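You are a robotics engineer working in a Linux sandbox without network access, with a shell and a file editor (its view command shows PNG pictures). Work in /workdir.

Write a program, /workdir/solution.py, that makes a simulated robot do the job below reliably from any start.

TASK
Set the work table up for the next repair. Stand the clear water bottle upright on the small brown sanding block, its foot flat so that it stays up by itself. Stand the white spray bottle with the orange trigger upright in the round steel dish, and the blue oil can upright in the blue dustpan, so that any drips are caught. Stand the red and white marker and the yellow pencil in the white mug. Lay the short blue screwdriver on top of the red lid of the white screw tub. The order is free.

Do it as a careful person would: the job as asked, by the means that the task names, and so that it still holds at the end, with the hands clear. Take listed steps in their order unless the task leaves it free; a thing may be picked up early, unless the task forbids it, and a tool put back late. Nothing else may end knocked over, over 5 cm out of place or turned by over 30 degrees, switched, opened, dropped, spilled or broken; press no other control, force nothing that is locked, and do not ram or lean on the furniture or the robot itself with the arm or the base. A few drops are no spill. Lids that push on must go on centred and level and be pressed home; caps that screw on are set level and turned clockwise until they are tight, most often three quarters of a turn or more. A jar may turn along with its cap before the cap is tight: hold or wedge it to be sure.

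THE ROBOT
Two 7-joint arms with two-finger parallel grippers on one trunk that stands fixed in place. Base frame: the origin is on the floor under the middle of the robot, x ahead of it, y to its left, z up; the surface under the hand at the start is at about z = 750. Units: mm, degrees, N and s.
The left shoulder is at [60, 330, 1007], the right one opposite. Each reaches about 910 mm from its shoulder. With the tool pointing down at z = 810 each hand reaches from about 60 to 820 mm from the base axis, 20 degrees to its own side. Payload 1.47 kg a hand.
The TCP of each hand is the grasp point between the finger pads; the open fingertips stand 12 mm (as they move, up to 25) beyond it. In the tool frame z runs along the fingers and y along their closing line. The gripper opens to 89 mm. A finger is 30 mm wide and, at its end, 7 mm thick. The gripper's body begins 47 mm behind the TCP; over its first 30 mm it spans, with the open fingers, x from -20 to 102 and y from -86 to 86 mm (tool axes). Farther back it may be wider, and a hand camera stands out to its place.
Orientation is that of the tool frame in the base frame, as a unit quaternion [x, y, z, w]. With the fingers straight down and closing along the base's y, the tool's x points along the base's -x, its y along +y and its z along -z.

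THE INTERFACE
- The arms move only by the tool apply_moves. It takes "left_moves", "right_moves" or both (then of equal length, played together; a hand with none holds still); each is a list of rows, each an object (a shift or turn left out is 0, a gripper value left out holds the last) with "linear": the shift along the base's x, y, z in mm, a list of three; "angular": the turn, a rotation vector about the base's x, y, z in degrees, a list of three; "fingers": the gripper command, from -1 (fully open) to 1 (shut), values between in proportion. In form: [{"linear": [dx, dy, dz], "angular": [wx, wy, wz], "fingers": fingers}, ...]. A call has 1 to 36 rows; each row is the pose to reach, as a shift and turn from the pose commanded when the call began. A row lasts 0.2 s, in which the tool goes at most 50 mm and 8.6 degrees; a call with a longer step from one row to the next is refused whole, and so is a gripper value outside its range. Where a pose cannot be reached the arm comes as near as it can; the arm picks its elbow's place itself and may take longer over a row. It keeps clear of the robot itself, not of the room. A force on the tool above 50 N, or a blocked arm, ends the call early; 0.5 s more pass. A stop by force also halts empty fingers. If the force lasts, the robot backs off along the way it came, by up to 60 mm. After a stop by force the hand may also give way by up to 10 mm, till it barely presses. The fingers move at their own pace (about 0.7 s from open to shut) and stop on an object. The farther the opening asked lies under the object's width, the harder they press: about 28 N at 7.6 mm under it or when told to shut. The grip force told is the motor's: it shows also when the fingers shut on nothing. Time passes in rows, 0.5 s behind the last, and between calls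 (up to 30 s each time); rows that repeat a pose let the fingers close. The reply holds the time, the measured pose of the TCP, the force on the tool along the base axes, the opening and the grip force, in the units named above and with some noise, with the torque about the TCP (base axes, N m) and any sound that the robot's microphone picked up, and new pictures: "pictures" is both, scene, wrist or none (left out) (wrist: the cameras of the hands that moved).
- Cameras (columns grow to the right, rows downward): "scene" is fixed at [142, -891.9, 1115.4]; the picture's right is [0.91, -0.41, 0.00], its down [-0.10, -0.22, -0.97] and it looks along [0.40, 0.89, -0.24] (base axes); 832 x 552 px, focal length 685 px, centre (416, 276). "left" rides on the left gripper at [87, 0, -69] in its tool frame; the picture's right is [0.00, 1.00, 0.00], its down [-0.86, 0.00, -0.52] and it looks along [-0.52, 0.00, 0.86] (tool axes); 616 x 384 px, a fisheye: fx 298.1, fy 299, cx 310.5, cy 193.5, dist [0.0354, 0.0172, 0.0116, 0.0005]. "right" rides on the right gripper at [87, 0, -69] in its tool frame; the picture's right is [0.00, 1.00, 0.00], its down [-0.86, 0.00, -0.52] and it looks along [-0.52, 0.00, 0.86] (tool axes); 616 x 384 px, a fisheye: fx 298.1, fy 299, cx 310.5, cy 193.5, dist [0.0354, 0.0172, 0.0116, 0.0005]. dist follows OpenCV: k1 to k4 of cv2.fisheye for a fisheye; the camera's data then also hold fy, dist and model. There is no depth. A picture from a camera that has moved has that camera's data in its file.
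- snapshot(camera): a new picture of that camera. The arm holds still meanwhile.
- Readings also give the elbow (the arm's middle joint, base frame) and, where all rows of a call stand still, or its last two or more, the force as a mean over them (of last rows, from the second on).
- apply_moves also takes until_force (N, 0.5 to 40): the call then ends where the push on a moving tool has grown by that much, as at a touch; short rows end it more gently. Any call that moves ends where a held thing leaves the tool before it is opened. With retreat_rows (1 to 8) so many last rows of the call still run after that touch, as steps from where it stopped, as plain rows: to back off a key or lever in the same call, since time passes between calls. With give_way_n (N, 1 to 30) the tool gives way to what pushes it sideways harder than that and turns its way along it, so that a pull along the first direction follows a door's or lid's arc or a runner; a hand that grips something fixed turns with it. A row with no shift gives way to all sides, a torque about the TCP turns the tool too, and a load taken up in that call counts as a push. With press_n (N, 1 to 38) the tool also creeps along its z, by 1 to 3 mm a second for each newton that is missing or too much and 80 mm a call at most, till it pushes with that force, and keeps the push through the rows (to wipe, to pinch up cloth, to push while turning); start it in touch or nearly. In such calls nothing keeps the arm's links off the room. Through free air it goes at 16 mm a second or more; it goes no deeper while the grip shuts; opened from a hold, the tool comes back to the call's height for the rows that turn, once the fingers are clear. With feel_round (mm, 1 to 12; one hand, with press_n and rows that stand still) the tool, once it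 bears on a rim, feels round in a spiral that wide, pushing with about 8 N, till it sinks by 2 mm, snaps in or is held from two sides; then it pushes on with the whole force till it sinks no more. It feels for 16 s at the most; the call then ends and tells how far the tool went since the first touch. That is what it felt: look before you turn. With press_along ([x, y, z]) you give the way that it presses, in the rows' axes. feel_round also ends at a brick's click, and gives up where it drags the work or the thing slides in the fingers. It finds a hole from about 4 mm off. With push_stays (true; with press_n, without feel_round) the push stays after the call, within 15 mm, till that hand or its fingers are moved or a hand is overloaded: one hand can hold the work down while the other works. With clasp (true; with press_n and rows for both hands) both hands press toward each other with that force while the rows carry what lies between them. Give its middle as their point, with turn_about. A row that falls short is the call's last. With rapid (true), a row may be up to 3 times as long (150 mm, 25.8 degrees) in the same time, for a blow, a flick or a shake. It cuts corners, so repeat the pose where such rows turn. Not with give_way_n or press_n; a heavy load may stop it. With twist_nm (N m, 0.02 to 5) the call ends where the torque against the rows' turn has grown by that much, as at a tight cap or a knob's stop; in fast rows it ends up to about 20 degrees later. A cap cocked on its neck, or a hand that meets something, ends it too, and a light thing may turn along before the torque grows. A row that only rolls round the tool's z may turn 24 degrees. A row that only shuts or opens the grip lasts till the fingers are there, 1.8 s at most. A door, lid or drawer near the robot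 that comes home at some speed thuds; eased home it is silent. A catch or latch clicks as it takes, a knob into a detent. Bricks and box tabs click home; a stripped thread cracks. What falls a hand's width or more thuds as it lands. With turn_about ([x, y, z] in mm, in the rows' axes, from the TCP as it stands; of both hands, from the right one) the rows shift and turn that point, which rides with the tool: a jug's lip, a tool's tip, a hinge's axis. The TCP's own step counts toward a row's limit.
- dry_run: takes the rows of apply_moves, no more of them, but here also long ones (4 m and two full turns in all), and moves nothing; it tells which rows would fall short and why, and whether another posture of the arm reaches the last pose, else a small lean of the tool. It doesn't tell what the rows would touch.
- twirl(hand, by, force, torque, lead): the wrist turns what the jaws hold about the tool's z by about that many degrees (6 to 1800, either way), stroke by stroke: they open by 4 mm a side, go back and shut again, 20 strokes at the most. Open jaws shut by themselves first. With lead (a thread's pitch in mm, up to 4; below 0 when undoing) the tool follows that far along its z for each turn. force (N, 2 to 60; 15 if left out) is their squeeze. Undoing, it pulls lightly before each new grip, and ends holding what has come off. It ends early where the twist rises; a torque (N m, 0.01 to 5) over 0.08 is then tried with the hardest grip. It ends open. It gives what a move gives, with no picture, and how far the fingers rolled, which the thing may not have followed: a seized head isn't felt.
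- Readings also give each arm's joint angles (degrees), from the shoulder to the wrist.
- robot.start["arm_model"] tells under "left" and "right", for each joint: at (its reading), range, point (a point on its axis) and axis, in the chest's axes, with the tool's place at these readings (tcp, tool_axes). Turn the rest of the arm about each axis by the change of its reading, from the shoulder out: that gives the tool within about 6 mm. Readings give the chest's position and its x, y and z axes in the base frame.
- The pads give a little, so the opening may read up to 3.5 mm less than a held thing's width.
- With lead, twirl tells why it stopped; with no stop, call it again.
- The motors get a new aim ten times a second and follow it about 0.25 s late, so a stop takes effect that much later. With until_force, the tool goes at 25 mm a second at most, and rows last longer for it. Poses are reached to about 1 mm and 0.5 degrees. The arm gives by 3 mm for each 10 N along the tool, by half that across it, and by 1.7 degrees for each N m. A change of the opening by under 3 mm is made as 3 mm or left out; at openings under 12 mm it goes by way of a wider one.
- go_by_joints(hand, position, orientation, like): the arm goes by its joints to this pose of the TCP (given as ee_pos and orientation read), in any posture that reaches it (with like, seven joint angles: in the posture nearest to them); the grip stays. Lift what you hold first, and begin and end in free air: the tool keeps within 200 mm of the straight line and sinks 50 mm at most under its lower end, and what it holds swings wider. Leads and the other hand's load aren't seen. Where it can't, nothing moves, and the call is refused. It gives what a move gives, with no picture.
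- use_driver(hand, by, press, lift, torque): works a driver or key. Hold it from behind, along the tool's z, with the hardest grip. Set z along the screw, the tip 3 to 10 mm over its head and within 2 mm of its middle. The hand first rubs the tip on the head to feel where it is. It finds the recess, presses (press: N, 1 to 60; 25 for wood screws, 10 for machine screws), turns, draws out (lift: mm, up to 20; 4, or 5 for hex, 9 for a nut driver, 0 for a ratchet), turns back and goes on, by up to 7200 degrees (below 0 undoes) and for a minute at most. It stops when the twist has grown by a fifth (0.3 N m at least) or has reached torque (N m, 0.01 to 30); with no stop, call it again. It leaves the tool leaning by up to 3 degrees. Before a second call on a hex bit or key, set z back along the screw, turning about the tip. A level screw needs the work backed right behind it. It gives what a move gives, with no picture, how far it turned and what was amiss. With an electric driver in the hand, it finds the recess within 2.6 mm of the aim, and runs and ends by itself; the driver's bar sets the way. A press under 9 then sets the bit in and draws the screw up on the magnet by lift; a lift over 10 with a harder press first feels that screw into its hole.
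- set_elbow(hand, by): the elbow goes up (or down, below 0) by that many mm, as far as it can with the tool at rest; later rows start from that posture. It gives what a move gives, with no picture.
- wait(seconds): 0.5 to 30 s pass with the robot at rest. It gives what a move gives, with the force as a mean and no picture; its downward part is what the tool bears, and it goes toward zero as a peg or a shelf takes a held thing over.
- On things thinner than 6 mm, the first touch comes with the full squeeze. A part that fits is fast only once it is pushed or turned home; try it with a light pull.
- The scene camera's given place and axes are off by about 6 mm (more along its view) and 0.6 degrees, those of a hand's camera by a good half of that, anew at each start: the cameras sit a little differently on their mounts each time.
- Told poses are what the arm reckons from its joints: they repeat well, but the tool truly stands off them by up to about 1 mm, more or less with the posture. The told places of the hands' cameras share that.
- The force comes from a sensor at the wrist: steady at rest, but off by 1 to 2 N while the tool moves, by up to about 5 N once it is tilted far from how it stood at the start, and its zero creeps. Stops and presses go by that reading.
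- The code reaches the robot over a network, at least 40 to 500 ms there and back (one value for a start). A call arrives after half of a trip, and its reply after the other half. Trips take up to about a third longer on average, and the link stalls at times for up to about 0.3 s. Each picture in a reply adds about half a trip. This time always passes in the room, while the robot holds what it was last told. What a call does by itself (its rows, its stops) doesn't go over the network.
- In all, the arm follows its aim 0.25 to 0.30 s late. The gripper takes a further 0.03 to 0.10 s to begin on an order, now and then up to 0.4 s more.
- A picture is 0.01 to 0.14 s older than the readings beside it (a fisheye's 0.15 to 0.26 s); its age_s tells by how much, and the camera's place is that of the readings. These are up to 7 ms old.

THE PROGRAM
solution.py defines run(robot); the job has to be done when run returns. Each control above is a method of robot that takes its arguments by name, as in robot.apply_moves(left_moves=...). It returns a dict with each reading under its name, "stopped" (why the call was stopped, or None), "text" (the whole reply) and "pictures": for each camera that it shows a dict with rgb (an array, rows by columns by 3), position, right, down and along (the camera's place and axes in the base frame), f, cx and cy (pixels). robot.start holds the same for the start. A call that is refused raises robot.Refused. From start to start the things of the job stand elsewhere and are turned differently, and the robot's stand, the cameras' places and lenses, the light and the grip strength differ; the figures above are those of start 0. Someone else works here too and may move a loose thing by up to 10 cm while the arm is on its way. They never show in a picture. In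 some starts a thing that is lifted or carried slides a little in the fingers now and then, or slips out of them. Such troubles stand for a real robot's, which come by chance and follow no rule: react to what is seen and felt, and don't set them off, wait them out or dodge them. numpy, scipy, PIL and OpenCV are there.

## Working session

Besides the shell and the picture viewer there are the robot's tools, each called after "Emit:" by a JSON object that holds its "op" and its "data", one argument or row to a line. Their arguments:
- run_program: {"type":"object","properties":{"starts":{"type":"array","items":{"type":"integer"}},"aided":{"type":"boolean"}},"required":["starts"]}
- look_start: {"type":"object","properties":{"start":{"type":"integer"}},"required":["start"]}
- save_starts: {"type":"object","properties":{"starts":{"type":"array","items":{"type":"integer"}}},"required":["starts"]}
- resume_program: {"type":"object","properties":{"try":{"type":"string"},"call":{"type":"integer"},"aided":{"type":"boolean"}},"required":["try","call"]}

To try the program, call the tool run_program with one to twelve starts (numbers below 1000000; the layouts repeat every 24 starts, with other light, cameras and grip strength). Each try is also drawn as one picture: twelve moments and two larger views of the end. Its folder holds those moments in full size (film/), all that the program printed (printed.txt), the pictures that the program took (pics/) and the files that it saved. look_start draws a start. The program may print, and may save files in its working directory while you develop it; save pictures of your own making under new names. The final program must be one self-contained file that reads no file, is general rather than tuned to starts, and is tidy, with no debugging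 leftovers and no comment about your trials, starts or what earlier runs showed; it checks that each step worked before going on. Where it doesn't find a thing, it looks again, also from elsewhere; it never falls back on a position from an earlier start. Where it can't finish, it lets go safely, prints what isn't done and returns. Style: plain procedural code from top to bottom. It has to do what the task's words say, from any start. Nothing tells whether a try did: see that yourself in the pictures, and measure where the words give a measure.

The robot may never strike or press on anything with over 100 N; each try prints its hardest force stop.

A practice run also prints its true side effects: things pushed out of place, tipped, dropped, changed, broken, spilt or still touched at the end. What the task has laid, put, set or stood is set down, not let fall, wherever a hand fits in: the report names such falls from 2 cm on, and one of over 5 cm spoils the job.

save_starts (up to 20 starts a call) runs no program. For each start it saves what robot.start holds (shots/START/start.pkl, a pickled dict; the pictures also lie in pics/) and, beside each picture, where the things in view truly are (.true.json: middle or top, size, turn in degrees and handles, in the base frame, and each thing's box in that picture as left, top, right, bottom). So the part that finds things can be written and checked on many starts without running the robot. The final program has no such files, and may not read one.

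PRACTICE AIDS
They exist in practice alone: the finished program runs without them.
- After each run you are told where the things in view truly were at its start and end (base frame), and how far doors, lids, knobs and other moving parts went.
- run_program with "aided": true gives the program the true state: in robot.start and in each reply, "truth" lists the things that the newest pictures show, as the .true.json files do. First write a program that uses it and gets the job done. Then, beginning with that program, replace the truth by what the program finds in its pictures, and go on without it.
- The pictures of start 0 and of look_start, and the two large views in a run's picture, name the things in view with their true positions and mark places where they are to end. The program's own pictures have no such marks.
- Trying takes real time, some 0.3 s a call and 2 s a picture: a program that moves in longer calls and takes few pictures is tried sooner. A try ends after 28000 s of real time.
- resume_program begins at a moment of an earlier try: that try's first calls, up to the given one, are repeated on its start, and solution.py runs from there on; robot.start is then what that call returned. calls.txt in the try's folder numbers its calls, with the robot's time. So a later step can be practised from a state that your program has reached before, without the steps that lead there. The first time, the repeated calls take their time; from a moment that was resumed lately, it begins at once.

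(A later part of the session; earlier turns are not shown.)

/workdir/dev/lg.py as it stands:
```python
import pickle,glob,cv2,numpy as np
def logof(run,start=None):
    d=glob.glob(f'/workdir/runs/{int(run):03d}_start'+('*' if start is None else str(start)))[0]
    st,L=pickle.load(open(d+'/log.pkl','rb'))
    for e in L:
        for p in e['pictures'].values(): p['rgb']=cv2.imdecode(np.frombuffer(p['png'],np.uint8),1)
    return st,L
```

Emit:
{"op": "run_program", "data": {
  "starts": [8,9,10,11,12,13,14,15,16,17,18,19],
  "aided": true
}}

```text
start 8: the program ran to its end; ended at 285 s after 197 calls; force stops 0; side effects: none; picture: runs/007_start8/film.png
truly, at the start (base frame, mm): marker pen middle [443.0, -132.0, 759.0], turned -8.0 degrees; mug middle [643.0, 95.0, 797.0], turned 88.0 degrees; pencil middle [366.0, 11.0, 754.0], turned 169.0 degrees; oil can middle [650.0, 213.0, 843.0], turned -3.0 degrees; dustpan middle [660.0, -162.0, 782.0], turned -90.0 degrees; stubby screwdriver middle [340.0, 98.0, 765.0], turned -174.0 degrees; lid middle [760.0, 40.0, 816.0], turned -90.0 degrees; water bottle middle [400.0, -360.0, 856.0], turned -90.0 degrees; sanding block middle [360.0, -220.0, 765.0], turned -90.0 degrees; degreaser spray middle [426.0, 558.0, 885.0], turned 129.0 degrees; steel parts dish middle [420.0, 286.0, 771.0], turned 177.0 degrees; lid middle [400.0, -360.0, 960.0], turned -90.0 degrees; degreaser spray trigger middle [449.0, 529.0, 975.0], turned to -0.0 degrees (shut 0.0, open 20.0); base plate middle [606.0, 403.0, 839.0], turned 5.0 degrees
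truly, at the end (base frame, mm): marker pen middle [627.0, 68.0, 822.0], turned 33.0 degrees; mug middle [643.0, 95.0, 797.0], turned 88.0 degrees; pencil middle [653.0, 60.0, 829.0], turned -78.0 degrees; oil can middle [642.0, -186.0, 846.0], turned -54.0 degrees; dustpan middle [660.0, -162.0, 782.0], turned -90.0 degrees; stubby screwdriver middle [769.0, 39.0, 836.0], turned -180.0 degrees; lid middle [760.0, 40.0, 816.0], turned -90.0 degrees; water bottle middle [360.0, -220.0, 886.0], turned -72.0 degrees; sanding block middle [360.0, -220.0, 765.0], turned -90.0 degrees; degreaser spray middle [421.0, 287.0, 899.0], turned 87.0 degrees; steel parts dish middle [420.0, 286.0, 771.0], turned 177.0 degrees; degreaser spray trigger middle [419.0, 250.0, 989.0], turned to -0.0 degrees (shut 0.0, open 20.0); lid middle [360.0, -220.0, 990.0], turned -72.0 degrees; base plate middle [606.0, 403.0, 839.0], turned 5.0 degrees; desk fan middle [697.0, 419.0, 841.0], turned 5.0 degrees
truly, parts that move: degreaser spray trigger turns from 0 (shut) to 20 (open) degrees: -0 at the start, -0 to -0 on the way, -0 at the end; tilt joint turns from 0 (shut) to 45 (open) degrees: 13.6 at the start, 13.6 to 13.6 on the way, 13.6 at the end; speed dial turns from 0 (shut) to 120 (open) degrees: 0 at the start, 0 to 0 on the way, 0 at the end
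[18 21s] plan screwdriver right 5
[41 50s] plan marker left 20
[66 86s]   ~slid marker pen [37. -0. 50.] -> [45.  1. 37.] [627.  68. 822.] tilt 112 open 44.7
[68 90s] plan pencil right 13
[79 103s]   ~moved pencil [366.  11. 754.] -> [464.  14. 754.] tilt 0 yaw 171.0
[81 107s] TROUBLE the pencil has been moved
[81 107s] plan pencil right 13
[105 137s]   ~slid pencil [32.  1. 68.] -> [47. 11. 63.] [653.  60. 829.] tilt 123 open 35.1
[107 141s] relay can left 4
[131 188s] plan can right 1
[153 227s] plan spray left 1
[174 257s] plan bottle right 1
real 480 s, cpu 28, in calls 437

start 9: the program ran to its end; ended at 240 s after 164 calls; force stops 0; side effects: dish on the floor; dish was pushed out of place; picture: runs/007_start9/film.png
truly, at the start (base frame, mm): marker pen middle [400.0, -46.0, 759.0], turned 25.0 degrees; mug middle [668.0, 50.0, 797.0], turned 0.0 degrees; pencil middle [552.0, 101.0, 754.0], turned -77.0 degrees; oil can middle [710.0, 194.0, 843.0], turned -173.0 degrees; dustpan middle [710.0, -162.0, 782.0], turned -90.0 degrees; stubby screwdriver middle [384.0, 111.0, 765.0], turned -54.0 degrees; lid middle [810.0, 40.0, 816.0], turned -90.0 degrees; water bottle middle [450.0, -360.0, 856.0], turned -90.0 degrees; sanding block middle [410.0, -220.0, 765.0], turned -90.0 degrees; degreaser spray middle [522.0, 521.0, 885.0], turned 114.0 degrees; steel parts dish middle [425.0, 321.0, 771.0], turned -61.0 degrees; lid middle [450.0, -360.0, 960.0], turned -90.0 degrees; degreaser spray trigger middle [537.0, 487.0, 975.0], turned to -0.0 degrees (shut 0.0, open 20.0); base plate middle [656.0, 403.0, 839.0], turned 5.0 degrees; desk fan middle [747.0, 419.0, 841.0], turned 5.0 degrees
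truly, at the end (base frame, mm): marker pen middle [638.0, 37.0, 822.0], turned -119.0 degrees; mug middle [668.0, 50.0, 797.0], turned 0.0 degrees; pencil middle [643.0, 67.0, 827.0], turned -58.0 degrees; oil can middle [720.0, -240.0, 847.0], turned 108.0 degrees; dustpan middle [710.0, -162.0, 782.0], turned -90.0 degrees; stubby screwdriver middle [806.0, 47.0, 836.0], turned -54.0 degrees; lid middle [810.0, 40.0, 816.0], turned -90.0 degrees; water bottle middle [411.0, -220.0, 886.0], turned -72.0 degrees; sanding block middle [410.0, -220.0, 765.0], turned -90.0 degrees; degreaser spray middle [390.0, 256.0, 885.0], turned 64.0 degrees; steel parts dish middle [615.0, 210.0, 21.0], turned -68.0 degrees; lid middle [411.0, -220.0, 990.0], turned -72.0 degrees; degreaser spray trigger middle [374.0, 223.0, 975.0], turned to -0.0 degrees (shut 0.0, open 20.0); base plate middle [656.0, 403.0, 839.0], turned 5.0 degrees
truly, parts that move: degreaser spray trigger turns from 0 (shut) to 20 (open) degrees: -0 at the start, -0 to -0 on the way, -0 at the end; tilt joint turns from 0 (shut) to 45 (open) degrees: 13.6 at the start, 13.6 to 13.6 on the way, 13.6 at the end; speed dial turns from 0 (shut) to 120 (open) degrees: 0 at the start, 0 to 0 on the way, 0 at the end
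[18 26s] plan screwdriver left 15
[42 57s] plan marker left 8
[64 86s]   ~slid marker pen [37.  1. 50.] -> [47.  0. 38.] [640.  36. 822.] tilt 111 open 45.2
[66 91s] plan pencil left 13
[89 124s]   ~slid pencil [39. -0. 58.] -> [59.  2. 53.] [643.  67. 827.] tilt 126 open 35.7
[91 128s] plan can right 6
[106 150s]   ~slid oil can [ 8.  0. 47.] -> [ 4.  1. 52.] [ 720. -229.  971.] tilt 1 open 39.5
[112 166s] place touch True [0.1 0.8 6.7] [0.9, -0.8, -2.6]
[115 171s] plan spray left 1
[130 190s]   ~slid degreaser spray [  4.  -3. 148.] -> [ 13.   5. 147.] [430. 335. 919.] tilt 4 open 23.9
[130 190s]   ~moved steel parts dish [425. 321. 771.] -> [373. 239. 771.] tilt 0 yaw -62.0
[133 195s] goal moved
[134 195s]   ~moved steel parts dish [373. 239. 771.] -> [615. 210.  22.] tilt 1 yaw -68.0
[136 203s] place touch True [ 1.3 -0.2 15.6] [0.6, 0.9, -5.5]
[137 203s]   ~slid degreaser spray [ 13.   5. 147.] -> [ 23.   9. 150.] [390. 256. 885.] tilt 0 open 59.7
[139 207s] plan bottle right 0
real 384 s, cpu 12, in calls 370

start 10: the program ran to its end; ended at 289 s after 158 calls; force stops 0; side effects: none; picture: runs/007_start10/film.png
truly, at the start (base frame, mm): marker pen middle [479.0, -201.0, 759.0], turned -77.0 degrees; mug middle [668.0, 0.0, 797.0], turned 0.0 degrees; pencil middle [448.0, -26.0, 754.0], turned -102.0 degrees; oil can middle [638.0, 129.0, 843.0], turned 160.0 degrees; dustpan middle [665.0, -276.0, 782.0], turned 92.0 degrees; stubby screwdriver middle [372.0, 73.0, 765.0], turned 105.0 degrees; lid middle [810.0, -10.0, 816.0], turned -90.0 degrees; water bottle middle [450.0, -410.0, 856.0], turned -90.0 degrees; sanding block middle [410.0, -270.0, 765.0], turned -90.0 degrees; degreaser spray middle [411.0, 444.0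, 885.0], turned 121.0 degrees; steel parts dish middle [423.0, 239.0, 771.0], turned 107.0 degrees; degreaser spray trigger middle [430.0, 412.0, 975.0], turned to -0.0 degrees (shut 0.0, open 20.0); lid middle [450.0, -410.0, 960.0], turned -90.0 degrees; base plate middle [656.0, 353.0, 839.0], turned 5.0 degrees
truly, at the end (base frame, mm): marker pen middle [636.0, -15.0, 823.0], turned 77.0 degrees; mug middle [668.0, 0.0, 797.0], turned 0.0 degrees; pencil middle [640.0, 17.0, 829.0], turned 135.0 degrees; oil can middle [664.0, -259.0, 846.0], turned 91.0 degrees; dustpan middle [665.0, -276.0, 782.0], turned 92.0 degrees; stubby screwdriver middle [817.0, -6.0, 836.0], turned -162.0 degrees; lid middle [810.0, -10.0, 816.0], turned -90.0 degrees; water bottle middle [410.0, -269.0, 886.0], turned -72.0 degrees; sanding block middle [410.0, -270.0, 765.0], turned -90.0 degrees; degreaser spray middle [423.0, 238.0, 899.0], turned 89.0 degrees; steel parts dish middle [423.0, 239.0, 771.0], turned 107.0 degrees; lid middle [410.0, -269.0, 990.0], turned -72.0 degrees; degreaser spray trigger middle [422.0, 202.0, 989.0], turned to -0.0 degrees (shut 0.0, open 20.0); base plate middle [656.0, 353.0, 839.0], turned 5.0 degrees
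truly, parts that move: degreaser spray trigger turns from 0 (shut) to 20 (open) degrees: -0 at the start, -0 to -0 on the way, -0 at the end; tilt joint turns from 0 (shut) to 45 (open) degrees: 13.6 at the start, 13.6 to 13.6 on the way, 13.6 at the end; speed dial turns from 0 (shut) to 120 (open) degrees: 0 at the start, 0 to 0 on the way, 0 at the end
[18 32s] plan screwdriver right 5
[41 74s] plan marker right 8
[64 113s]   ~slid marker pen [37.  1. 51.] -> [47.  1. 39.] [649. -18. 822.] tilt 111 open 44.9
[66 119s] plan pencil right 13
[88 152s]   ~moved marker pen [649. -18. 822.] -> [637. -16. 823.] tilt 107 yaw 77.0
[90 161s]   ~slid pencil [38. -1. 58.] -> [57.  8. 53.] [640.  17. 829.] tilt 118 open 35.2
[92 166s] plan can right 2
[112 206s] plan spray left 0
[134 246s] plan bottle right 1
real 419 s, cpu 12, in calls 403

start 11: the program ran to its end; ended at 258 s after 177 calls; force stops 0; side effects: marker was dropped, not set down; picture: runs/007_start11/film.png
truly, at the start (base frame, mm): marker pen middle [403.0, 30.0, 759.0], turned 6.0 degrees; mug middle [618.0, 100.0, 797.0], turned 0.0 degrees; pencil middle [502.0, 62.0, 754.0], turned -94.0 degrees; oil can middle [662.0, 228.0, 843.0], turned 9.0 degrees; dustpan middle [639.0, -210.0, 782.0], turned -171.0 degrees; stubby screwdriver middle [386.0, 138.0, 765.0], turned 168.0 degrees; lid middle [760.0, 90.0, 816.0], turned -90.0 degrees; water bottle middle [400.0, -310.0, 856.0], turned -90.0 degrees; sanding block middle [360.0, -170.0, 765.0], turned -90.0 degrees; degreaser spray middle [461.0, 549.0, 885.0], turned 136.0 degrees; steel parts dish middle [452.0, 329.0, 771.0], turned 161.0 degrees; lid middle [400.0, -310.0, 960.0], turned -90.0 degrees; degreaser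 spray trigger middle [487.0, 524.0, 975.0], turned to -0.0 degrees (shut 0.0, open 20.0); base plate middle [606.0, 453.0, 839.0], turned 5.0 degrees; desk fan middle [697.0, 469.0, 841.0], turned 5.0 degrees
truly, at the end (base frame, mm): marker pen middle [195.0, -43.0, 55.0], turned -125.0 degrees; mug middle [618.0, 100.0, 797.0], turned 0.0 degrees; pencil middle [597.0, 81.0, 828.0], turned -102.0 degrees; oil can middle [578.0, -191.0, 847.0], turned -62.0 degrees; dustpan middle [639.0, -210.0, 782.0], turned -171.0 degrees; stubby screwdriver middle [755.0, 96.0, 836.0], turned -54.0 degrees; lid middle [760.0, 90.0, 816.0], turned -90.0 degrees; water bottle middle [360.0, -170.0, 886.0], turned -72.0 degrees; sanding block middle [360.0, -170.0, 765.0], turned -90.0 degrees; degreaser spray middle [450.0, 328.0, 899.0], turned 107.0 degrees; steel parts dish middle [452.0, 329.0, 771.0], turned 161.0 degrees; degreaser spray trigger middle [461.0, 293.0, 989.0], turned to -0.0 degrees (shut 0.0, open 20.0); lid middle [360.0, -170.0, 990.0], turned -72.0 degrees; base plate middle [606.0, 453.0, 839.0], turned 5.0 degrees; desk fan middle [697.0, 469.0, 841.0], turned 5.0 degrees
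truly, parts that move: degreaser spray trigger turns from 0 (shut) to 20 (open) degrees: -0 at the start, -0 to -0 on the way, -0 at the end; tilt joint turns from 0 (shut) to 45 (open) degrees: 13.6 at the start, 13.6 to 13.6 on the way, 13.6 at the end; speed dial turns from 0 (shut) to 120 (open) degrees: 0 at the start, 0 to 0 on the way, 0 at the end
[18 25s] plan screwdriver left 5
[42 56s] plan marker left 9
[57 74s] STOPPED stopped (left hand): the held thing left the tool; the commanded pose is now the measured one
[57 74s]   ~slid marker pen [36.  0. 50.] -> [-695.   23.  682.] [187. -38.  52.] tilt 49 open 0.0
[57 76s] TROUBLE the left arm stopped: stopped (left hand): the held thing left the tool; the commanded pose is now the measured one
[58 76s]   ~moved marker pen [187. -38.  52.] -> [195. -43.  55.] tilt 18 yaw -125.0
[65 84s] TROUBLE no hand can take the marker to the mug
[65 84s] TROUBLE no hand can take the marker to the mug
[65 84s] plan pencil left 4
[88 122s]   ~slid pencil [38. -1. 60.] -> [58. -4. 53.] [598.  81. 828.] tilt 125 open 36.0
[90 126s] relay can left 5
[110 166s] plan can right 1
[132 200s] plan spray left 1
[154 230s] plan bottle right 1
real 468 s, cpu 28, in calls 429

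start 12: the program ran to its end; ended at 277 s after 187 calls; force stops 0; side effects: none; picture: runs/007_start12/film.png
truly, at the start (base frame, mm): marker pen middle [640.0, -116.0, 759.0], turned -15.0 degrees; mug middle [595.0, -4.0, 797.0], turned -27.0 degrees; pencil middle [374.0, -16.0, 754.0], turned 0.0 degrees; oil can middle [687.0, 161.0, 843.0], turned -163.0 degrees; dustpan middle [634.0, -313.0, 782.0], turned -7.0 degrees; stubby screwdriver middle [328.0, 92.0, 765.0], turned 56.0 degrees; lid middle [760.0, -10.0, 816.0], turned -90.0 degrees; water bottle middle [400.0, -410.0, 856.0], turned -90.0 degrees; sanding block middle [360.0, -270.0, 765.0], turned -90.0 degrees; degreaser spray middle [516.0, 468.0, 885.0], turned -82.0 degrees; steel parts dish middle [424.0, 278.0, 771.0], turned 159.0 degrees; lid middle [400.0, -410.0, 960.0], turned -90.0 degrees; degreaser spray trigger middle [511.0, 505.0, 975.0], turned to -0.0 degrees (shut 0.0, open 20.0); base plate middle [606.0, 353.0, 839.0], turned 5.0 degrees
truly, at the end (base frame, mm): marker pen middle [564.0, 10.0, 819.0], turned 26.0 degrees; mug middle [595.0, -4.0, 797.0], turned -27.0 degrees; pencil middle [583.0, 23.0, 828.0], turned -85.0 degrees; oil can middle [710.0, -331.0, 847.0], turned 154.0 degrees; dustpan middle [634.0, -313.0, 782.0], turned -7.0 degrees; stubby screwdriver middle [765.0, -17.0, 836.0], turned 126.0 degrees; lid middle [760.0, -10.0, 816.0], turned -90.0 degrees; water bottle middle [360.0, -271.0, 886.0], turned -72.0 degrees; sanding block middle [360.0, -270.0, 765.0], turned -90.0 degrees; degreaser spray middle [423.0, 278.0, 899.0], turned -112.0 degrees; steel parts dish middle [424.0, 278.0, 771.0], turned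 159.0 degrees; degreaser spray trigger middle [437.0, 312.0, 989.0], turned to -0.0 degrees (shut 0.0, open 20.0); lid middle [360.0, -271.0, 990.0], turned -72.0 degrees; base plate middle [606.0, 353.0, 839.0], turned 5.0 degrees; desk fan middle [697.0, 369.0, 841.0], turned 5.0 degrees
truly, parts that move: degreaser spray trigger turns from 0 (shut) to 20 (open) degrees: -0 at the start, -0 to -0 on the way, -0 at the end; tilt joint turns from 0 (shut) to 45 (open) degrees: 13.6 at the start, 13.6 to 13.6 on the way, 13.6 at the end; speed dial turns from 0 (shut) to 120 (open) degrees: 0 at the start, 0 to 0 on the way, 0 at the end; fan head turns from -40 (shut) to 40 (open) degrees: 30.7 at the start, 30.7 to 30.7 on the way, 30.7 at the end
[18 23s] plan screwdriver left 5
[42 54s] relay marker right 10
[67 95s] plan marker left 8
[84 118s]   ~slid marker pen [37.  1. 50.] -> [34.  2. 54.] [542. -82. 965.] tilt 60 open 16.8
[91 129s]   ~slid marker pen [34.  2. 54.] -> [47.  3. 43.] [566.   0. 820.] tilt 118 open 44.8
[93 133s] plan pencil left 14
[115 162s]   ~moved marker pen [566.   0. 820.] -> [565.   8. 819.] tilt 117 yaw 25.0
[117 169s]   ~slid pencil [31.  0. 67.] -> [46.  6. 64.] [583.  23. 828.] tilt 126 open 35.6
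[119 174s] plan can right 3
[142 216s] plan spray left 1
[164 247s] plan bottle right 1
real 427 s, cpu 18, in calls 407

start 13: the program ran to its end; ended at 263 s after 180 calls; force stops 0; side effects: none; picture: runs/007_start13/film.png
truly, at the start (base frame, mm): marker pen middle [484.0, -99.0, 759.0], turned 29.0 degrees; mug middle [515.0, 19.0, 797.0], turned 19.0 degrees; pencil middle [319.0, -167.0, 754.0], turned -166.0 degrees; oil can middle [580.0, 130.0, 843.0], turned 0.0 degrees; dustpan middle [618.0, -344.0, 782.0], turned 7.0 degrees; stubby screwdriver middle [273.0, -12.0, 765.0], turned -103.0 degrees; lid middle [710.0, -10.0, 816.0], turned -90.0 degrees; water bottle middle [350.0, -410.0, 856.0], turned -90.0 degrees; sanding block middle [310.0, -270.0, 765.0], turned -90.0 degrees; degreaser spray middle [403.0, 488.0, 885.0], turned 57.0 degrees; steel parts dish middle [334.0, 233.0, 771.0], turned -50.0 degrees; lid middle [350.0, -410.0, 960.0], turned -90.0 degrees; degreaser spray trigger middle [383.0, 457.0, 975.0], turned to -0.0 degrees (shut 0.0, open 20.0); screw middle [543.0, 411.0, 900.0], turned 5.0 degrees; base plate middle [556.0, 353.0, 839.0], turned 5.0 degrees; desk fan middle [647.0, 369.0, 841.0], turned 5.0 degrees
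truly, at the end (base frame, mm): marker pen middle [481.0, 2.0, 823.0], turned 39.0 degrees; mug middle [515.0, 19.0, 797.0], turned 19.0 degrees; pencil middle [488.0, 7.0, 839.0], turned 31.0 degrees; oil can middle [647.0, -315.0, 847.0], turned -47.0 degrees; dustpan middle [618.0, -344.0, 782.0], turned 7.0 degrees; stubby screwdriver middle [716.0, -8.0, 836.0], turned -162.0 degrees; lid middle [710.0, -10.0, 816.0], turned -90.0 degrees; water bottle middle [311.0, -269.0, 886.0], turned -53.0 degrees; sanding block middle [310.0, -270.0, 765.0], turned -90.0 degrees; degreaser spray middle [333.0, 234.0, 899.0], turned 4.0 degrees; steel parts dish middle [334.0, 233.0, 771.0], turned -50.0 degrees; lid middle [311.0, -269.0, 990.0], turned -53.0 degrees; degreaser spray trigger middle [297.0, 231.0, 989.0], turned to -0.0 degrees (shut 0.0, open 20.0); base plate middle [556.0, 353.0, 839.0], turned 5.0 degrees; desk fan middle [647.0, 369.0, 841.0], turned 5.0 degrees
truly, parts that move: degreaser spray trigger turns from 0 (shut) to 20 (open) degrees: -0 at the start, -0 to -0 on the way, -0 at the end; tilt joint turns from 0 (shut) to 45 (open) degrees: 13.6 at the start, 13.6 to 13.6 on the way, 13.6 at the end; speed dial turns from 0 (shut) to 120 (open) degrees: 0 at the start, 0 to 0 on the way, 0 at the end
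[18 25s] plan screwdriver left 4
[42 58s] plan marker left 7
[65 92s]   ~slid marker pen [37. -0. 52.] -> [46.  1. 40.] [484.   5. 822.] tilt 114 open 45.0
[67 96s] plan pencil left 14
[88 119s]   ~moved marker pen [484.   5. 822.] -> [481.   3. 823.] tilt 109 yaw 37.0
[89 125s] place touch True [ 0.5 -0.4  5.9] [0.1, 0.4, 0.4]
[90 125s]   ~slid pencil [38.  0. 59.] -> [50.  1. 57.] [488.   7. 839.] tilt 107 open 35.6
[92 130s] relay can left 2
[112 164s] plan can right 2
[136 205s] plan spray left 1
[157 236s] plan bottle right 1
real 426 s, cpu 23, in calls 398

start 14: the program ran to its end; ended at 325 s after 197 calls; force stops 0; side effects: none; picture: runs/007_start14/film.png
truly, at the start (base frame, mm): marker pen middle [414.0, 1.0, 759.0], turned -100.0 degrees; mug middle [536.0, 63.0, 797.0], turned -179.0 degrees; pencil middle [391.0, -101.0, 754.0], turned -177.0 degrees; oil can middle [630.0, 180.0, 843.0], turned 0.0 degrees; dustpan middle [651.0, -218.0, 782.0], turned 91.0 degrees; stubby screwdriver middle [344.0, 129.0, 765.0], turned 8.0 degrees; lid middle [760.0, 40.0, 816.0], turned -90.0 degrees; water bottle middle [400.0, -360.0, 856.0], turned -90.0 degrees; sanding block middle [360.0, -220.0, 765.0], turned -90.0 degrees; degreaser spray middle [546.0, 610.0, 885.0], turned -149.0 degrees; steel parts dish middle [407.0, 267.0, 771.0], turned 70.0 degrees; lid middle [400.0, -360.0, 960.0], turned -90.0 degrees; base plate middle [606.0, 403.0, 839.0], turned 5.0 degrees; desk fan middle [697.0, 419.0, 841.0], turned 5.0 degrees
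truly, at the end (base frame, mm): marker pen middle [543.0, 47.0, 824.0], turned -127.0 degrees; mug middle [536.0, 63.0, 797.0], turned -179.0 degrees; pencil middle [553.0, 44.0, 828.0], turned 63.0 degrees; oil can middle [660.0, -199.0, 846.0], turned 110.0 degrees; dustpan middle [651.0, -218.0, 782.0], turned 91.0 degrees; stubby screwdriver middle [753.0, 38.0, 836.0], turned 19.0 degrees; lid middle [761.0, 40.0, 816.0], turned -90.0 degrees; water bottle middle [361.0, -220.0, 886.0], turned -72.0 degrees; sanding block middle [360.0, -220.0, 765.0], turned -90.0 degrees; degreaser spray middle [406.0, 266.0, 899.0], turned 178.0 degrees; steel parts dish middle [407.0, 267.0, 771.0], turned 70.0 degrees; degreaser spray trigger middle [443.0, 265.0, 989.0], turned to -0.0 degrees (shut 0.0, open 20.0); lid middle [361.0, -220.0, 990.0], turned -72.0 degrees; base plate middle [606.0, 403.0, 839.0], turned 5.0 degrees; desk fan middle [697.0, 419.0, 841.0], turned 5.0 degrees
truly, parts that move: degreaser spray trigger turns from 0 (shut) to 20 (open) degrees: -0 at the start, -0 to -0 on the way, -0 at the end; tilt joint turns from 0 (shut) to 45 (open) degrees: 13.6 at the start, 13.6 to 13.6 on the way, 13.6 at the end; speed dial turns from 0 (shut) to 120 (open) degrees: 0 at the start, 0 to 0 on the way, 0 at the end
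[18 29s] plan screwdriver right 5
[41 67s] plan marker left 9
[66 109s]   ~slid marker pen [37.  0. 49.] -> [45. -0. 37.] [545.  50. 822.] tilt 112 open 45.1
[68 113s] plan pencil left 14
[90 145s]   ~moved marker pen [545.  50. 822.] -> [543.  47. 824.] tilt 107 yaw -126.0
[90 147s] place touch True [ 0.5 -0.3  6.2] [0.1, 0.1, 0.9]
[91 147s]   ~slid pencil [39.  1. 58.] -> [54. -7. 53.] [552.  46. 837.] tilt 110 open 35.5
[92 149s]   ~moved pencil [552.  46. 837.] -> [553.  44. 828.] tilt 98 yaw 63.0
[93 152s] relay can left 4
[113 192s] plan can left 3
[124 205s] STOPPED stopped in row 7 (left hand): the held thing left the tool; the commanded pose is now the measured one
[124 205s]   ~slid oil can [-17.   0.  41.] -> [ 24.   1. 131.] [564. 184. 843.] tilt 0 open 0.0
[124 208s] TROUBLE the left arm stopped: stopped in row 7 (left hand): the held thing left the tool; the commanded pose is now the measured one
[132 217s] plan can left 3
[153 255s] plan spray left 2
[174 292s] plan bottle right 1
real 487 s, cpu 24, in calls 458

start 15: the program ran to its end; ended at 243 s after 162 calls; force stops 0; side effects: none; picture: runs/007_start15/film.png
truly, at the start (base frame, mm): marker pen middle [427.0, -83.0, 759.0], turned 71.0 degrees; mug middle [668.0, 50.0, 797.0], turned 0.0 degrees; pencil middle [436.0, 33.0, 754.0], turned 0.0 degrees; oil can middle [668.0, 163.0, 843.0], turned 177.0 degrees; dustpan middle [710.0, -162.0, 782.0], turned -90.0 degrees; stubby screwdriver middle [511.0, 75.0, 765.0], turned -176.0 degrees; lid middle [810.0, 40.0, 816.0], turned -90.0 degrees; water bottle middle [450.0, -360.0, 856.0], turned -90.0 degrees; sanding block middle [410.0, -220.0, 765.0], turned -90.0 degrees; degreaser spray middle [529.0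, 471.0, 885.0], turned 135.0 degrees; steel parts dish middle [454.0, 211.0, 771.0], turned -23.0 degrees; lid middle [450.0, -360.0, 960.0], turned -90.0 degrees; degreaser spray trigger middle [555.0, 445.0, 975.0], turned to -0.0 degrees (shut 0.0, open 20.0)
truly, at the end (base frame, mm): marker pen middle [637.0, 41.0, 822.0], turned -145.0 degrees; mug middle [668.0, 50.0, 797.0], turned 0.0 degrees; pencil middle [638.0, 66.0, 828.0], turned -32.0 degrees; oil can middle [734.0, -228.0, 847.0], turned 142.0 degrees; dustpan middle [710.0, -162.0, 782.0], turned -90.0 degrees; stubby screwdriver middle [817.0, 40.0, 836.0], turned -180.0 degrees; lid middle [810.0, 40.0, 816.0], turned -90.0 degrees; water bottle middle [411.0, -221.0, 886.0], turned -72.0 degrees; sanding block middle [410.0, -220.0, 765.0], turned -90.0 degrees; degreaser spray middle [452.0, 213.0, 899.0], turned 103.0 degrees; steel parts dish middle [454.0, 211.0, 771.0], turned -23.0 degrees; lid middle [411.0, -221.0, 990.0], turned -72.0 degrees; degreaser spray trigger middle [460.0, 177.0, 989.0], turned to -0.0 degrees (shut 0.0, open 20.0); base plate middle [656.0, 403.0, 839.0], turned 5.0 degrees
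truly, parts that move: degreaser spray trigger turns from 0 (shut) to 20 (open) degrees: -0 at the start, -0 to -0 on the way, -0 at the end; tilt joint turns from 0 (shut) to 45 (open) degrees: 13.6 at the start, 13.6 to 13.6 on the way, 13.6 at the end; speed dial turns from 0 (shut) to 120 (open) degrees: 0 at the start, 0 to 0 on the way, 0 at the end
[18 26s] plan screwdriver left 20
[34 48s]   ~slid stubby screwdriver [16.  0. 25.] -> [14. -1. 28.] [818.  41. 863.] tilt 2 open 30.4
[39 54s] place touch True [-0.7 -0.8  3.3] [-0.6, -0.3, 0.3]
[42 59s] plan marker left 8
[66 93s]   ~slid marker pen [37.  0. 51.] -> [46.  1. 39.] [637.  41. 822.] tilt 113 open 45.2
[68 97s] plan pencil right 15
[94 137s]   ~slid pencil [30.  0. 66.] -> [ 46. -10.  61.] [638.  66. 828.] tilt 106 open 35.6
[96 141s] plan can right 7
[108 156s]   ~slid oil can [-15. -12.  40.] -> [-13. -12.  44.] [ 735. -222.  973.] tilt 1 open 39.3
[114 173s] place touch True [0.1 0.6 4.9] [-0.3, -0.1, -1.5]
[117 177s] plan spray left 1
[139 211s] plan bottle right 0
real 393 s, cpu 13, in calls 375

start 16: the program ran to its end; ended at 294 s after 204 calls; force stops 0; side effects: none; picture: runs/007_start16/film.png
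truly, at the start (base frame, mm): marker pen middle [372.0, -117.0, 759.0], turned -71.0 degrees; mug middle [618.0, 0.0, 797.0], turned 0.0 degrees; pencil middle [464.0, 17.0, 754.0], turned -22.0 degrees; oil can middle [682.0, 163.0, 843.0], turned 1.0 degrees; dustpan middle [660.0, -212.0, 782.0], turned -90.0 degrees; stubby screwdriver middle [479.0, 98.0, 765.0], turned -1.0 degrees; lid middle [760.0, -10.0, 816.0], turned -90.0 degrees; water bottle middle [400.0, -410.0, 856.0], turned -90.0 degrees; sanding block middle [360.0, -270.0, 765.0], turned -90.0 degrees; degreaser spray middle [389.0, 574.0, 885.0], turned -56.0 degrees; steel parts dish middle [419.0, 278.0, 771.0], turned 176.0 degrees; lid middle [400.0, -410.0, 960.0], turned -90.0 degrees; base plate middle [606.0, 353.0, 839.0], turned 5.0 degrees
truly, at the end (base frame, mm): marker pen middle [585.0, 10.0, 822.0], turned -35.0 degrees; mug middle [618.0, 0.0, 797.0], turned 0.0 degrees; pencil middle [605.0, -18.0, 828.0], turned 86.0 degrees; oil can middle [636.0, -242.0, 847.0], turned -36.0 degrees; dustpan middle [660.0, -212.0, 782.0], turned -90.0 degrees; stubby screwdriver middle [753.0, -10.0, 836.0], turned 0.0 degrees; lid middle [760.0, -10.0, 816.0], turned -90.0 degrees; water bottle middle [360.0, -269.0, 886.0], turned -72.0 degrees; sanding block middle [360.0, -270.0, 765.0], turned -90.0 degrees; degreaser spray middle [420.0, 277.0, 899.0], turned -94.0 degrees; steel parts dish middle [419.0, 278.0, 771.0], turned 176.0 degrees; degreaser spray trigger middle [422.0, 314.0, 989.0], turned to -0.0 degrees (shut 0.0, open 20.0); lid middle [360.0, -269.0, 990.0], turned -72.0 degrees; base plate middle [606.0, 353.0, 839.0], turned 5.0 degrees; desk fan middle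 [697.0, 369.0, 841.0], turned 5.0 degrees
truly, parts that move: tilt joint turns from 0 (shut) to 45 (open) degrees: 13.6 at the start, 13.6 to 13.6 on the way, 13.6 at the end; speed dial turns from 0 (shut) to 120 (open) degrees: 0 at the start, 0 to 0 on the way, 0 at the end; degreaser spray trigger turns from 0 (shut) to 20 (open) degrees: -0 at the start, -0 to -0 on the way, -0 at the end; fan head turns from -40 (shut) to 40 (open) degrees: 30.7 at the start, 30.7 to 30.7 on the way, 30.7 at the end
[18 23s] plan screwdriver right 4
[41 53s] plan marker right 9
[64 85s]   ~slid marker pen [36.  0. 51.] -> [47. -1. 39.] [585.   9. 822.] tilt 112 open 44.9
[66 89s] plan pencil right 10
[80 108s] STOPPED stopped (right hand): the held thing left the tool; the commanded pose is now the measured one
[80 108s]   ~slid pencil [31.  0. 67.] -> [-27.  -5. 121.] [486. -36. 754.] tilt 0 open 0.0
[80 111s] TROUBLE the right arm stopped: stopped (right hand): the held thing left the tool; the commanded pose is now the measured one
[88 119s] plan pencil right 10
[111 151s]   ~slid pencil [30. -0. 66.] -> [45. 11. 63.] [605. -18. 828.] tilt 118 open 35.6
[113 155s] relay can left 4
[136 196s] plan can right 1
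[160 236s] plan spray left 1
[181 267s] plan bottle right 1
real 487 s, cpu 27, in calls 449

start 17: the program ran to its end; ended at 372 s after 194 calls; force stops 0; side effects: dish was pushed out of place; picture: runs/007_start17/film.png
truly, at the start (base frame, mm): marker pen middle [264.0, -96.0, 759.0], turned 87.0 degrees; mug middle [568.0, 0.0, 797.0], turned 0.0 degrees; pencil middle [322.0, -19.0, 754.0], turned -103.0 degrees; oil can middle [611.0, 146.0, 843.0], turned -5.0 degrees; dustpan middle [610.0, -212.0, 782.0], turned -90.0 degrees; stubby screwdriver middle [407.0, 100.0, 765.0], turned 147.0 degrees; lid middle [710.0, -10.0, 816.0], turned -90.0 degrees; water bottle middle [350.0, -410.0, 856.0], turned -90.0 degrees; sanding block middle [310.0, -270.0, 765.0], turned -90.0 degrees; degreaser spray middle [373.0, 446.0, 885.0], turned -32.0 degrees; steel parts dish middle [399.0, 267.0, 771.0], turned 87.0 degrees; lid middle [350.0, -410.0, 960.0], turned -90.0 degrees; degreaser spray trigger middle [342.0, 466.0, 975.0], turned to -0.0 degrees (shut 0.0, open 20.0); base plate middle [556.0, 353.0, 839.0], turned 5.0 degrees; desk fan middle [647.0, 369.0, 841.0], turned 5.0 degrees
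truly, at the end (base frame, mm): marker pen middle [537.0, -13.0, 822.0], turned 55.0 degrees; mug middle [568.0, 0.0, 797.0], turned 0.0 degrees; pencil middle [531.0, 6.0, 828.0], turned 4.0 degrees; oil can middle [611.0, -230.0, 846.0], turned -91.0 degrees; dustpan middle [610.0, -212.0, 782.0], turned -90.0 degrees; stubby screwdriver middle [707.0, -18.0, 836.0], turned 72.0 degrees; lid middle [710.0, -10.0, 816.0], turned -90.0 degrees; water bottle middle [311.0, -269.0, 886.0], turned -54.0 degrees; sanding block middle [310.0, -270.0, 765.0], turned -90.0 degrees; degreaser spray middle [391.0, 192.0, 885.0], turned -75.0 degrees; steel parts dish middle [332.0, 87.0, 771.0], turned 57.0 degrees; lid middle [311.0, -269.0, 990.0], turned -54.0 degrees; degreaser spray trigger middle [382.0, 228.0, 975.0], turned to -0.0 degrees (shut 0.0, open 20.0); base plate middle [556.0, 353.0, 839.0], turned 5.0 degrees; desk fan middle [647.0, 369.0, 841.0], turned 5.0 degrees
truly, parts that move: degreaser spray trigger turns from 0 (shut) to 20 (open) degrees: -0 at the start, -0 to -0 on the way, -0 at the end; tilt joint turns from 0 (shut) to 45 (open) degrees: 13.6 at the start, 13.6 to 13.6 on the way, 13.6 at the end; speed dial turns from 0 (shut) to 120 (open) degrees: 0 at the start, 0 to 0 on the way, 0 at the end
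[19 30s] plan screwdriver right 3
[42 72s] plan marker left 14
[64 115s]   ~slid marker pen [37. -0. 50.] -> [41.  2. 52.] [ 546.  120. 1115.] tilt 98 open 16.8
[70 128s] place touch True [0.5 0.1 3.9] [-0.9, -1.0, 0.6]
[71 128s]   ~slid marker pen [41.  2. 52.] -> [50.  2. 39.] [537. -13. 822.] tilt 112 open 44.9
[73 133s] plan pencil left 16
[98 175s]   ~slid pencil [30. -0. 66.] -> [ 47. -10.  62.] [531.   6. 828.] tilt 119 open 35.6
[100 180s] relay can left 4
[121 227s] plan can right 2
[137 268s]   ~slid oil can [-28.   0.  31.] -> [-27.  -0.  36.] [ 611. -230.  872.] tilt 0 open 39.6
[142 278s] place touch True [0.  0.4 4.2] [0.2, 0.0, -2.0]
[145 283s] plan spray left 1
[159 306s]   ~slid degreaser spray [  1.   0. 145.] -> [  9.   6. 146.] [400. 279. 922.] tilt 5 open 24.4
[159 306s]   ~moved steel parts dish [399. 267. 771.] -> [382. 173. 771.] tilt 0 yaw 74.0
[162 312s] goal moved
[163 312s]   ~moved steel parts dish [382. 173. 771.] -> [335.  89. 771.] tilt 0 yaw 56.0
[164 318s]   ~moved steel parts dish [335.  89. 771.] -> [332.  87. 771.] tilt 0 yaw 56.0
[165 321s] place touch True [-0.1 -0.3 13.8] [1.4, 0.8, -4.2]
[166 321s]   ~slid degreaser spray [  9.   6. 146.] -> [ 17.  15. 148.] [391. 192. 885.] tilt 0 open 60.1
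[168 326s] plan bottle right 1
real 562 s, cpu 33, in calls 513

start 18: the program ran to its end; ended at 340 s after 207 calls; force stops 0; side effects: none; picture: runs/007_start18/film.png
truly, at the start (base frame, mm): marker pen middle [544.0, -186.0, 759.0], turned 97.0 degrees; mug middle [668.0, 0.0, 797.0], turned 0.0 degrees; pencil middle [405.0, -28.0, 754.0], turned -30.0 degrees; oil can middle [667.0, 163.0, 843.0], turned 10.0 degrees; dustpan middle [710.0, -212.0, 782.0], turned -90.0 degrees; stubby screwdriver middle [448.0, 87.0, 765.0], turned 9.0 degrees; lid middle [810.0, -10.0, 816.0], turned -90.0 degrees; water bottle middle [450.0, -410.0, 856.0], turned -90.0 degrees; sanding block middle [410.0, -270.0, 765.0], turned -90.0 degrees; degreaser spray middle [415.0, 386.0, 885.0], turned -13.0 degrees; steel parts dish middle [437.0, 242.0, 771.0], turned -94.0 degrees; lid middle [450.0, -410.0, 960.0], turned -90.0 degrees; degreaser spray trigger middle [379.0, 394.0, 975.0], turned to -0.0 degrees (shut 0.0, open 20.0)
truly, at the end (base frame, mm): marker pen middle [637.0, -11.0, 822.0], turned -144.0 degrees; mug middle [668.0, 0.0, 797.0], turned 0.0 degrees; pencil middle [654.0, -19.0, 829.0], turned -93.0 degrees; oil can middle [688.0, -239.0, 846.0], turned -40.0 degrees; dustpan middle [710.0, -212.0, 782.0], turned -90.0 degrees; stubby screwdriver middle [802.0, -13.0, 834.0], turned 18.0 degrees; lid middle [811.0, -9.0, 816.0], turned -90.0 degrees; water bottle middle [411.0, -270.0, 886.0], turned -72.0 degrees; sanding block middle [410.0, -270.0, 765.0], turned -90.0 degrees; degreaser spray middle [437.0, 242.0, 899.0], turned -40.0 degrees; steel parts dish middle [437.0, 242.0, 771.0], turned -94.0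 degrees; lid middle [411.0, -270.0, 990.0], turned -72.0 degrees; degreaser spray trigger middle [409.0, 265.0, 989.0], turned to -0.0 degrees (shut 0.0, open 20.0); base plate middle [656.0, 353.0, 839.0], turned 5.0 degrees
truly, parts that move: degreaser spray trigger turns from 0 (shut) to 20 (open) degrees: -0 at the start, -0 to -0 on the way, -0 at the end; tilt joint turns from 0 (shut) to 45 (open) degrees: 13.6 at the start, 13.6 to 13.6 on the way, 13.6 at the end; speed dial turns from 0 (shut) to 120 (open) degrees: 0 at the start, 0 to 0 on the way, 0 at the end; fan head turns from -40 (shut) to 40 (open) degrees: 30.7 at the start, 30.7 to 30.7 on the way, 30.7 at the end
[18 27s] plan screwdriver right 10
[42 62s] plan marker left 9
[67 101s]   ~slid marker pen [37. -0. 50.] -> [46. -0. 39.] [637. -11. 822.] tilt 111 open 45.3
[69 105s] plan pencil right 13
[94 145s]   ~slid pencil [32.  0. 66.] -> [46. 13. 62.] [654. -19. 829.] tilt 76 open 35.1
[96 150s] relay can left 5
[116 186s]   ~slid oil can [-30.  -0.  27.] -> [-30. -18.  23.] [540. 138. 846.] tilt 7 open 74.7
[117 188s]   ~moved oil can [540. 138. 846.] -> [539. 153. 843.] tilt 0 yaw 1.0
[118 191s] relay can left 1
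[137 226s] plan can right 1
[161 271s] plan spray left 1
[182 304s] plan bottle right 1
real 499 s, cpu 33, in calls 461

start 19: the program ran to its end; ended at 271 s after 180 calls; force stops 0; side effects: none; picture: runs/007_start19/film.png
truly, at the start (base frame, mm): marker pen middle [440.0, -100.0, 759.0], turned 0.0 degrees; mug middle [618.0, 0.0, 797.0], turned 0.0 degrees; pencil middle [404.0, -7.0, 754.0], turned 25.0 degrees; oil can middle [646.0, 149.0, 843.0], turned 6.0 degrees; dustpan middle [670.0, -355.0, 782.0], turned 118.0 degrees; stubby screwdriver middle [441.0, 84.0, 765.0], turned -27.0 degrees; lid middle [760.0, -10.0, 816.0], turned -90.0 degrees; water bottle middle [400.0, -410.0, 856.0], turned -90.0 degrees; sanding block middle [360.0, -270.0, 765.0], turned -90.0 degrees; degreaser spray middle [360.0, 537.0, 885.0], turned -117.0 degrees; steel parts dish middle [434.0, 246.0, 771.0], turned -77.0 degrees; lid middle [400.0, -410.0, 960.0], turned -90.0 degrees; base plate middle [606.0, 353.0, 839.0], turned 5.0 degrees
truly, at the end (base frame, mm): marker pen middle [587.0, -16.0, 824.0], turned 48.0 degrees; mug middle [618.0, 0.0, 797.0], turned 0.0 degrees; pencil middle [582.0, -5.0, 828.0], turned 23.0 degrees; oil can middle [635.0, -285.0, 847.0], turned -63.0 degrees; dustpan middle [670.0, -355.0, 782.0], turned 118.0 degrees; stubby screwdriver middle [753.0, -6.0, 836.0], turned -18.0 degrees; lid middle [761.0, -10.0, 816.0], turned -90.0 degrees; water bottle middle [360.0, -269.0, 886.0], turned -72.0 degrees; sanding block middle [360.0, -270.0, 765.0], turned -90.0 degrees; degreaser spray middle [434.0, 247.0, 899.0], turned -167.0 degrees; steel parts dish middle [434.0, 246.0, 771.0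], turned -77.0 degrees; lid middle [360.0, -269.0, 990.0], turned -72.0 degrees; degreaser spray trigger middle [469.0, 255.0, 989.0], turned to -0.0 degrees (shut 0.0, open 20.0); base plate middle [606.0, 353.0, 839.0], turned 5.0 degrees; desk fan middle [697.0, 369.0, 841.0], turned 5.0 degrees
truly, parts that move: tilt joint turns from 0 (shut) to 45 (open) degrees: 13.6 at the start, 13.6 to 13.6 on the way, 13.6 at the end; speed dial turns from 0 (shut) to 120 (open) degrees: 0 at the start, 0 to 0 on the way, 0 at the end; degreaser spray trigger turns from 0 (shut) to 20 (open) degrees: -0 at the start, -0 to -0 on the way, -0 at the end
[19 24s] plan screwdriver right 6
[42 56s] plan marker left 8
[67 92s]   ~slid marker pen [37.  1. 50.] -> [46. -0. 37.] [586. -10. 822.] tilt 112 open 44.8
[69 96s] plan pencil left 15
[89 123s]   ~moved marker pen [586. -10. 822.] -> [584. -12. 824.] tilt 107 yaw 35.0
[90 129s] place touch True [ 0.2 -0.7  6.6] [0.9, 4.9, 4.5]
[91 129s]   ~moved marker pen [584. -12. 824.] -> [587. -16. 824.] tilt 106 yaw 48.0
[91 129s]   ~slid pencil [39. -1. 59.] -> [63.  7. 57.] [582.  -5. 828.] tilt 115 open 36.0
[93 133s] relay can left 5
[114 175s] plan can right 1
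[136 213s] plan spray left 1
[157 243s] plan bottle right 1
real 454 s, cpu 29, in calls 414
```

```bash
cd /workdir/dev; cat /tmp/j1.txt | grep -c . ; grep -E "defer|STUCK|NOROUTE" /tmp/j1.txt; cat > seq.py <<'E'
from off import *
run,s,a,b,key=int(sys.argv[1]),int(sys.argv[2]),int(sys.argv[3]),int(sys.argv[4]),sys.argv[5]
h=sys.argv[6]
st,L=logof(run,s)
for i in range(a,b):
    e=L[i];t=[t for t in e.get('truth',[]) if t['name'].startswith(key) and 'size' in t][:1]
    print(i,e['call'][:8],e.get('clock'),e.get(h+'_ee_pos'),'op',e.get(h+'_opening'),e.get(h+'_grasp_force'),e.get(h+'_ft_force'),[(x['centre'],x['tilt']) for x in t],(e.get('stopped') or '')[:30],e.get('sound',''))
E
python seq.py 7 11 51 58 marker left; echo; python seq.py 7 16 74 81 pencil right; echo;  python seq.py 7 14 119 125 oil left; echo; python seq.py 7 9 122 131 degre left; echo; python seq.py 7 17 152 160 degre left; echo; python seq.py 7 18 111 118 oil left
```

```text
24
18 scre defer | mark l 9 12 | scre defer | penc r 13 12 | scre defer | can RELAY l 6 10 | scre l 21 22 | can r 2 10 | spra l 1 10 | bott r 1 10 (31s)
51 apply_mo 68.3 [345.3, 23.7, 778.1] op 45.2 0.1 [0.3, 1.2, 0.8] [([403.0, 30.0, 759.0], 0)] stopped in row 11 (left hand): 
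52 apply_mo 69.5 [345.1, 23.8, 779.1] op 45.6 0.2 [0.5, 1.0, 0.3] [([403.0, 30.0, 759.0], 0)]  
53 apply_mo 71.3 [345.1, 23.7, 779.5] op 16.8 27.6 [0.5, 0.6, 1.7] [([403.0, 30.0, 759.0], 0)]  
54 apply_mo 73.7 [344.9, 23.1, 829.2] op 16.8 28.3 [0.5, 0.9, 0.0] [([403.0, 29.0, 809.0], 0)]  
55 snapshot None None op None None None [([403.0, 29.0, 809.0], 0)]  
56 go_by_jo 75.8 [354.2, 19.8, 1009.9] op 0.0 16.2 [-0.5, 1.6, 0.4] [([187.0, -38.0, 52.0], 49)] stopped (left hand): the held  
57 apply_mo 77.8 [355.0, 21.0, 1007.2] op 70.4 0.0 [0.5, 0.9, 0.4] [([195.0, -43.0, 55.0], 18)]  

74 apply_mo 103.0 [399.5, 42.9, 778.3] op 35.6 0.1 [0.2, 0.4, 0.2] [([464.0, 17.0, 754.0], 0)] stopped in row 11 (right hand) 
75 apply_mo 104.2 [399.7, 42.7, 779.3] op 35.6 0.1 [0.6, 0.7, -0.2] [([464.0, 17.0, 754.0], 0)]  
76 apply_mo 105.9 [399.7, 42.7, 779.2] op 7.6 24.8 [0.7, 0.8, -0.3] [([464.0, 17.0, 754.0], 1)]  
77 apply_mo 108.3 [400.0, 42.9, 829.4] op 7.6 24.7 [0.5, 0.6, -0.2] [([464.0, 17.0, 804.0], 1)]  
78 snapshot None None op None None None [([464.0, 17.0, 804.0], 1)]  
79 go_by_jo 110.6 [466.5, -14.9, 874.8] op 0.0 20.7 [2.6, -1.8, 0.6] [([486.0, -36.0, 754.0], 0)] stopped (right hand): the held 
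80 apply_mo 112.6 [463.4, -11.7, 873.0] op 70.4 0.0 [0.7, 0.6, -0.2] [([486.0, -36.0, 754.0], 0)]  

119 snapshot None None op None None None [([564.0, 184.0, 843.0], 0)]  
120 apply_mo 202.7 [592.6, 201.0, 872.3] op 39.7 28.2 [-0.1, -0.3, 0.5] [([564.0, 184.0, 843.0], 0)]  
121 apply_mo 204.7 [592.5, 201.1, 897.8] op 39.7 28.2 [-0.5, 0.3, -3.2] [([564.0, 184.0, 868.0], 0)]  
122 snapshot None None op None None None [([564.0, 184.0, 868.0], 0)]  
123 apply_mo 207.8 [592.6, 201.1, 971.6] op 0.0 19.8 [-0.2, 0.4, 0.4] [([564.0, 184.0, 843.0], 0)] stopped in row 7 (left hand):  
124 apply_mo 210.0 [592.6, 200.8, 972.0] op 70.1 0.0 [0.1, 0.1, 0.4] [([564.0, 184.0, 843.0], 0)]  

122 snapshot None None op None None None [([522.0, 521.0, 885.0], 0)]  
123 snapshot None None op None None None [([522.0, 521.0, 885.0], 0)]  
124 apply_mo 185.7 [521.2, 521.0, 1004.8] op 59.7 0.2 [0.3, 0.4, 0.0] [([522.0, 521.0, 885.0], 0)]  
125 snapshot None None op None None None [([522.0, 521.0, 885.0], 0)]  
126 apply_mo 187.7 [521.3, 521.1, 1005.1] op 23.9 27.5 [0.8, 1.1, -0.1] [([522.0, 521.0, 885.0], 0)]  
127 apply_mo 189.5 [522.1, 521.0, 1032.8] op 23.9 27.8 [-0.1, 0.5, -0.4] [([518.0, 524.0, 885.0], 1)]  
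128 snapshot None None op None None None [([518.0, 524.0, 885.0], 1)]  
129 apply_mo 195.2 [424.2, 322.1, 1066.1] op 23.9 28.0 [0.8, 2.3, -7.6] [([430.0, 335.0, 919.0], 4)]  
130 snapshot None None op None None None [([430.0, 335.0, 919.0], 4)]  

152 snapshot None None op None None None [([373.0, 446.0, 885.0], 0)]  
153 apply_mo 301.1 [372.6, 446.3, 1004.9] op 60.4 0.0 [0.1, -0.3, 0.0] [([373.0, 446.0, 885.0], 0)]  
154 snapshot None None op None None None [([373.0, 446.0, 885.0], 0)]  
155 apply_mo 303.8 [372.8, 446.5, 1005.1] op 24.1 27.8 [0.3, -0.1, 0.1] [([373.0, 446.0, 885.0], 0)]  
156 apply_mo 305.9 [372.0, 445.7, 1030.4] op 24.1 28.1 [0.0, 0.3, -4.6] [([372.0, 446.0, 885.0], 0)]  
157 snapshot None None op None None None [([372.0, 446.0, 885.0], 0)]  
158 apply_mo 312.0 [399.2, 268.1, 1068.0] op 24.4 28.0 [0.5, 1.0, -7.2] [([400.0, 279.0, 922.0], 5)]  
159 snapshot None None op None None None [([400.0, 279.0, 922.0], 5)]  

111 snapshot None None op None None None [([540.0, 120.0, 873.0], 0)]  
112 snapshot None None op None None None [([540.0, 120.0, 873.0], 0)]  
113 apply_mo 183.4 [569.8, 119.6, 879.0] op 39.9 28.1 [0.0, -0.6, -3.7] [([540.0, 120.0, 852.0], 0)]  
114 apply_mo 186.0 [569.9, 119.6, 869.7] op 39.9 27.6 [0.4, -0.6, -2.1] [([540.0, 120.0, 843.0], 0)] stopped in row 10 (left hand): 
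115 apply_mo 188.0 [570.3, 119.7, 868.8] op 74.7 0.0 [-0.3, -0.7, -2.8] [([540.0, 138.0, 846.0], 7)]  
116 apply_mo 190.7 [569.8, 119.7, 940.3] op 74.7 0.1 [-0.1, -0.1, -0.3] [([539.0, 153.0, 843.0], 0)]  
117 snapshot None None op None None None [([539.0, 153.0, 843.0], 0)]  
```

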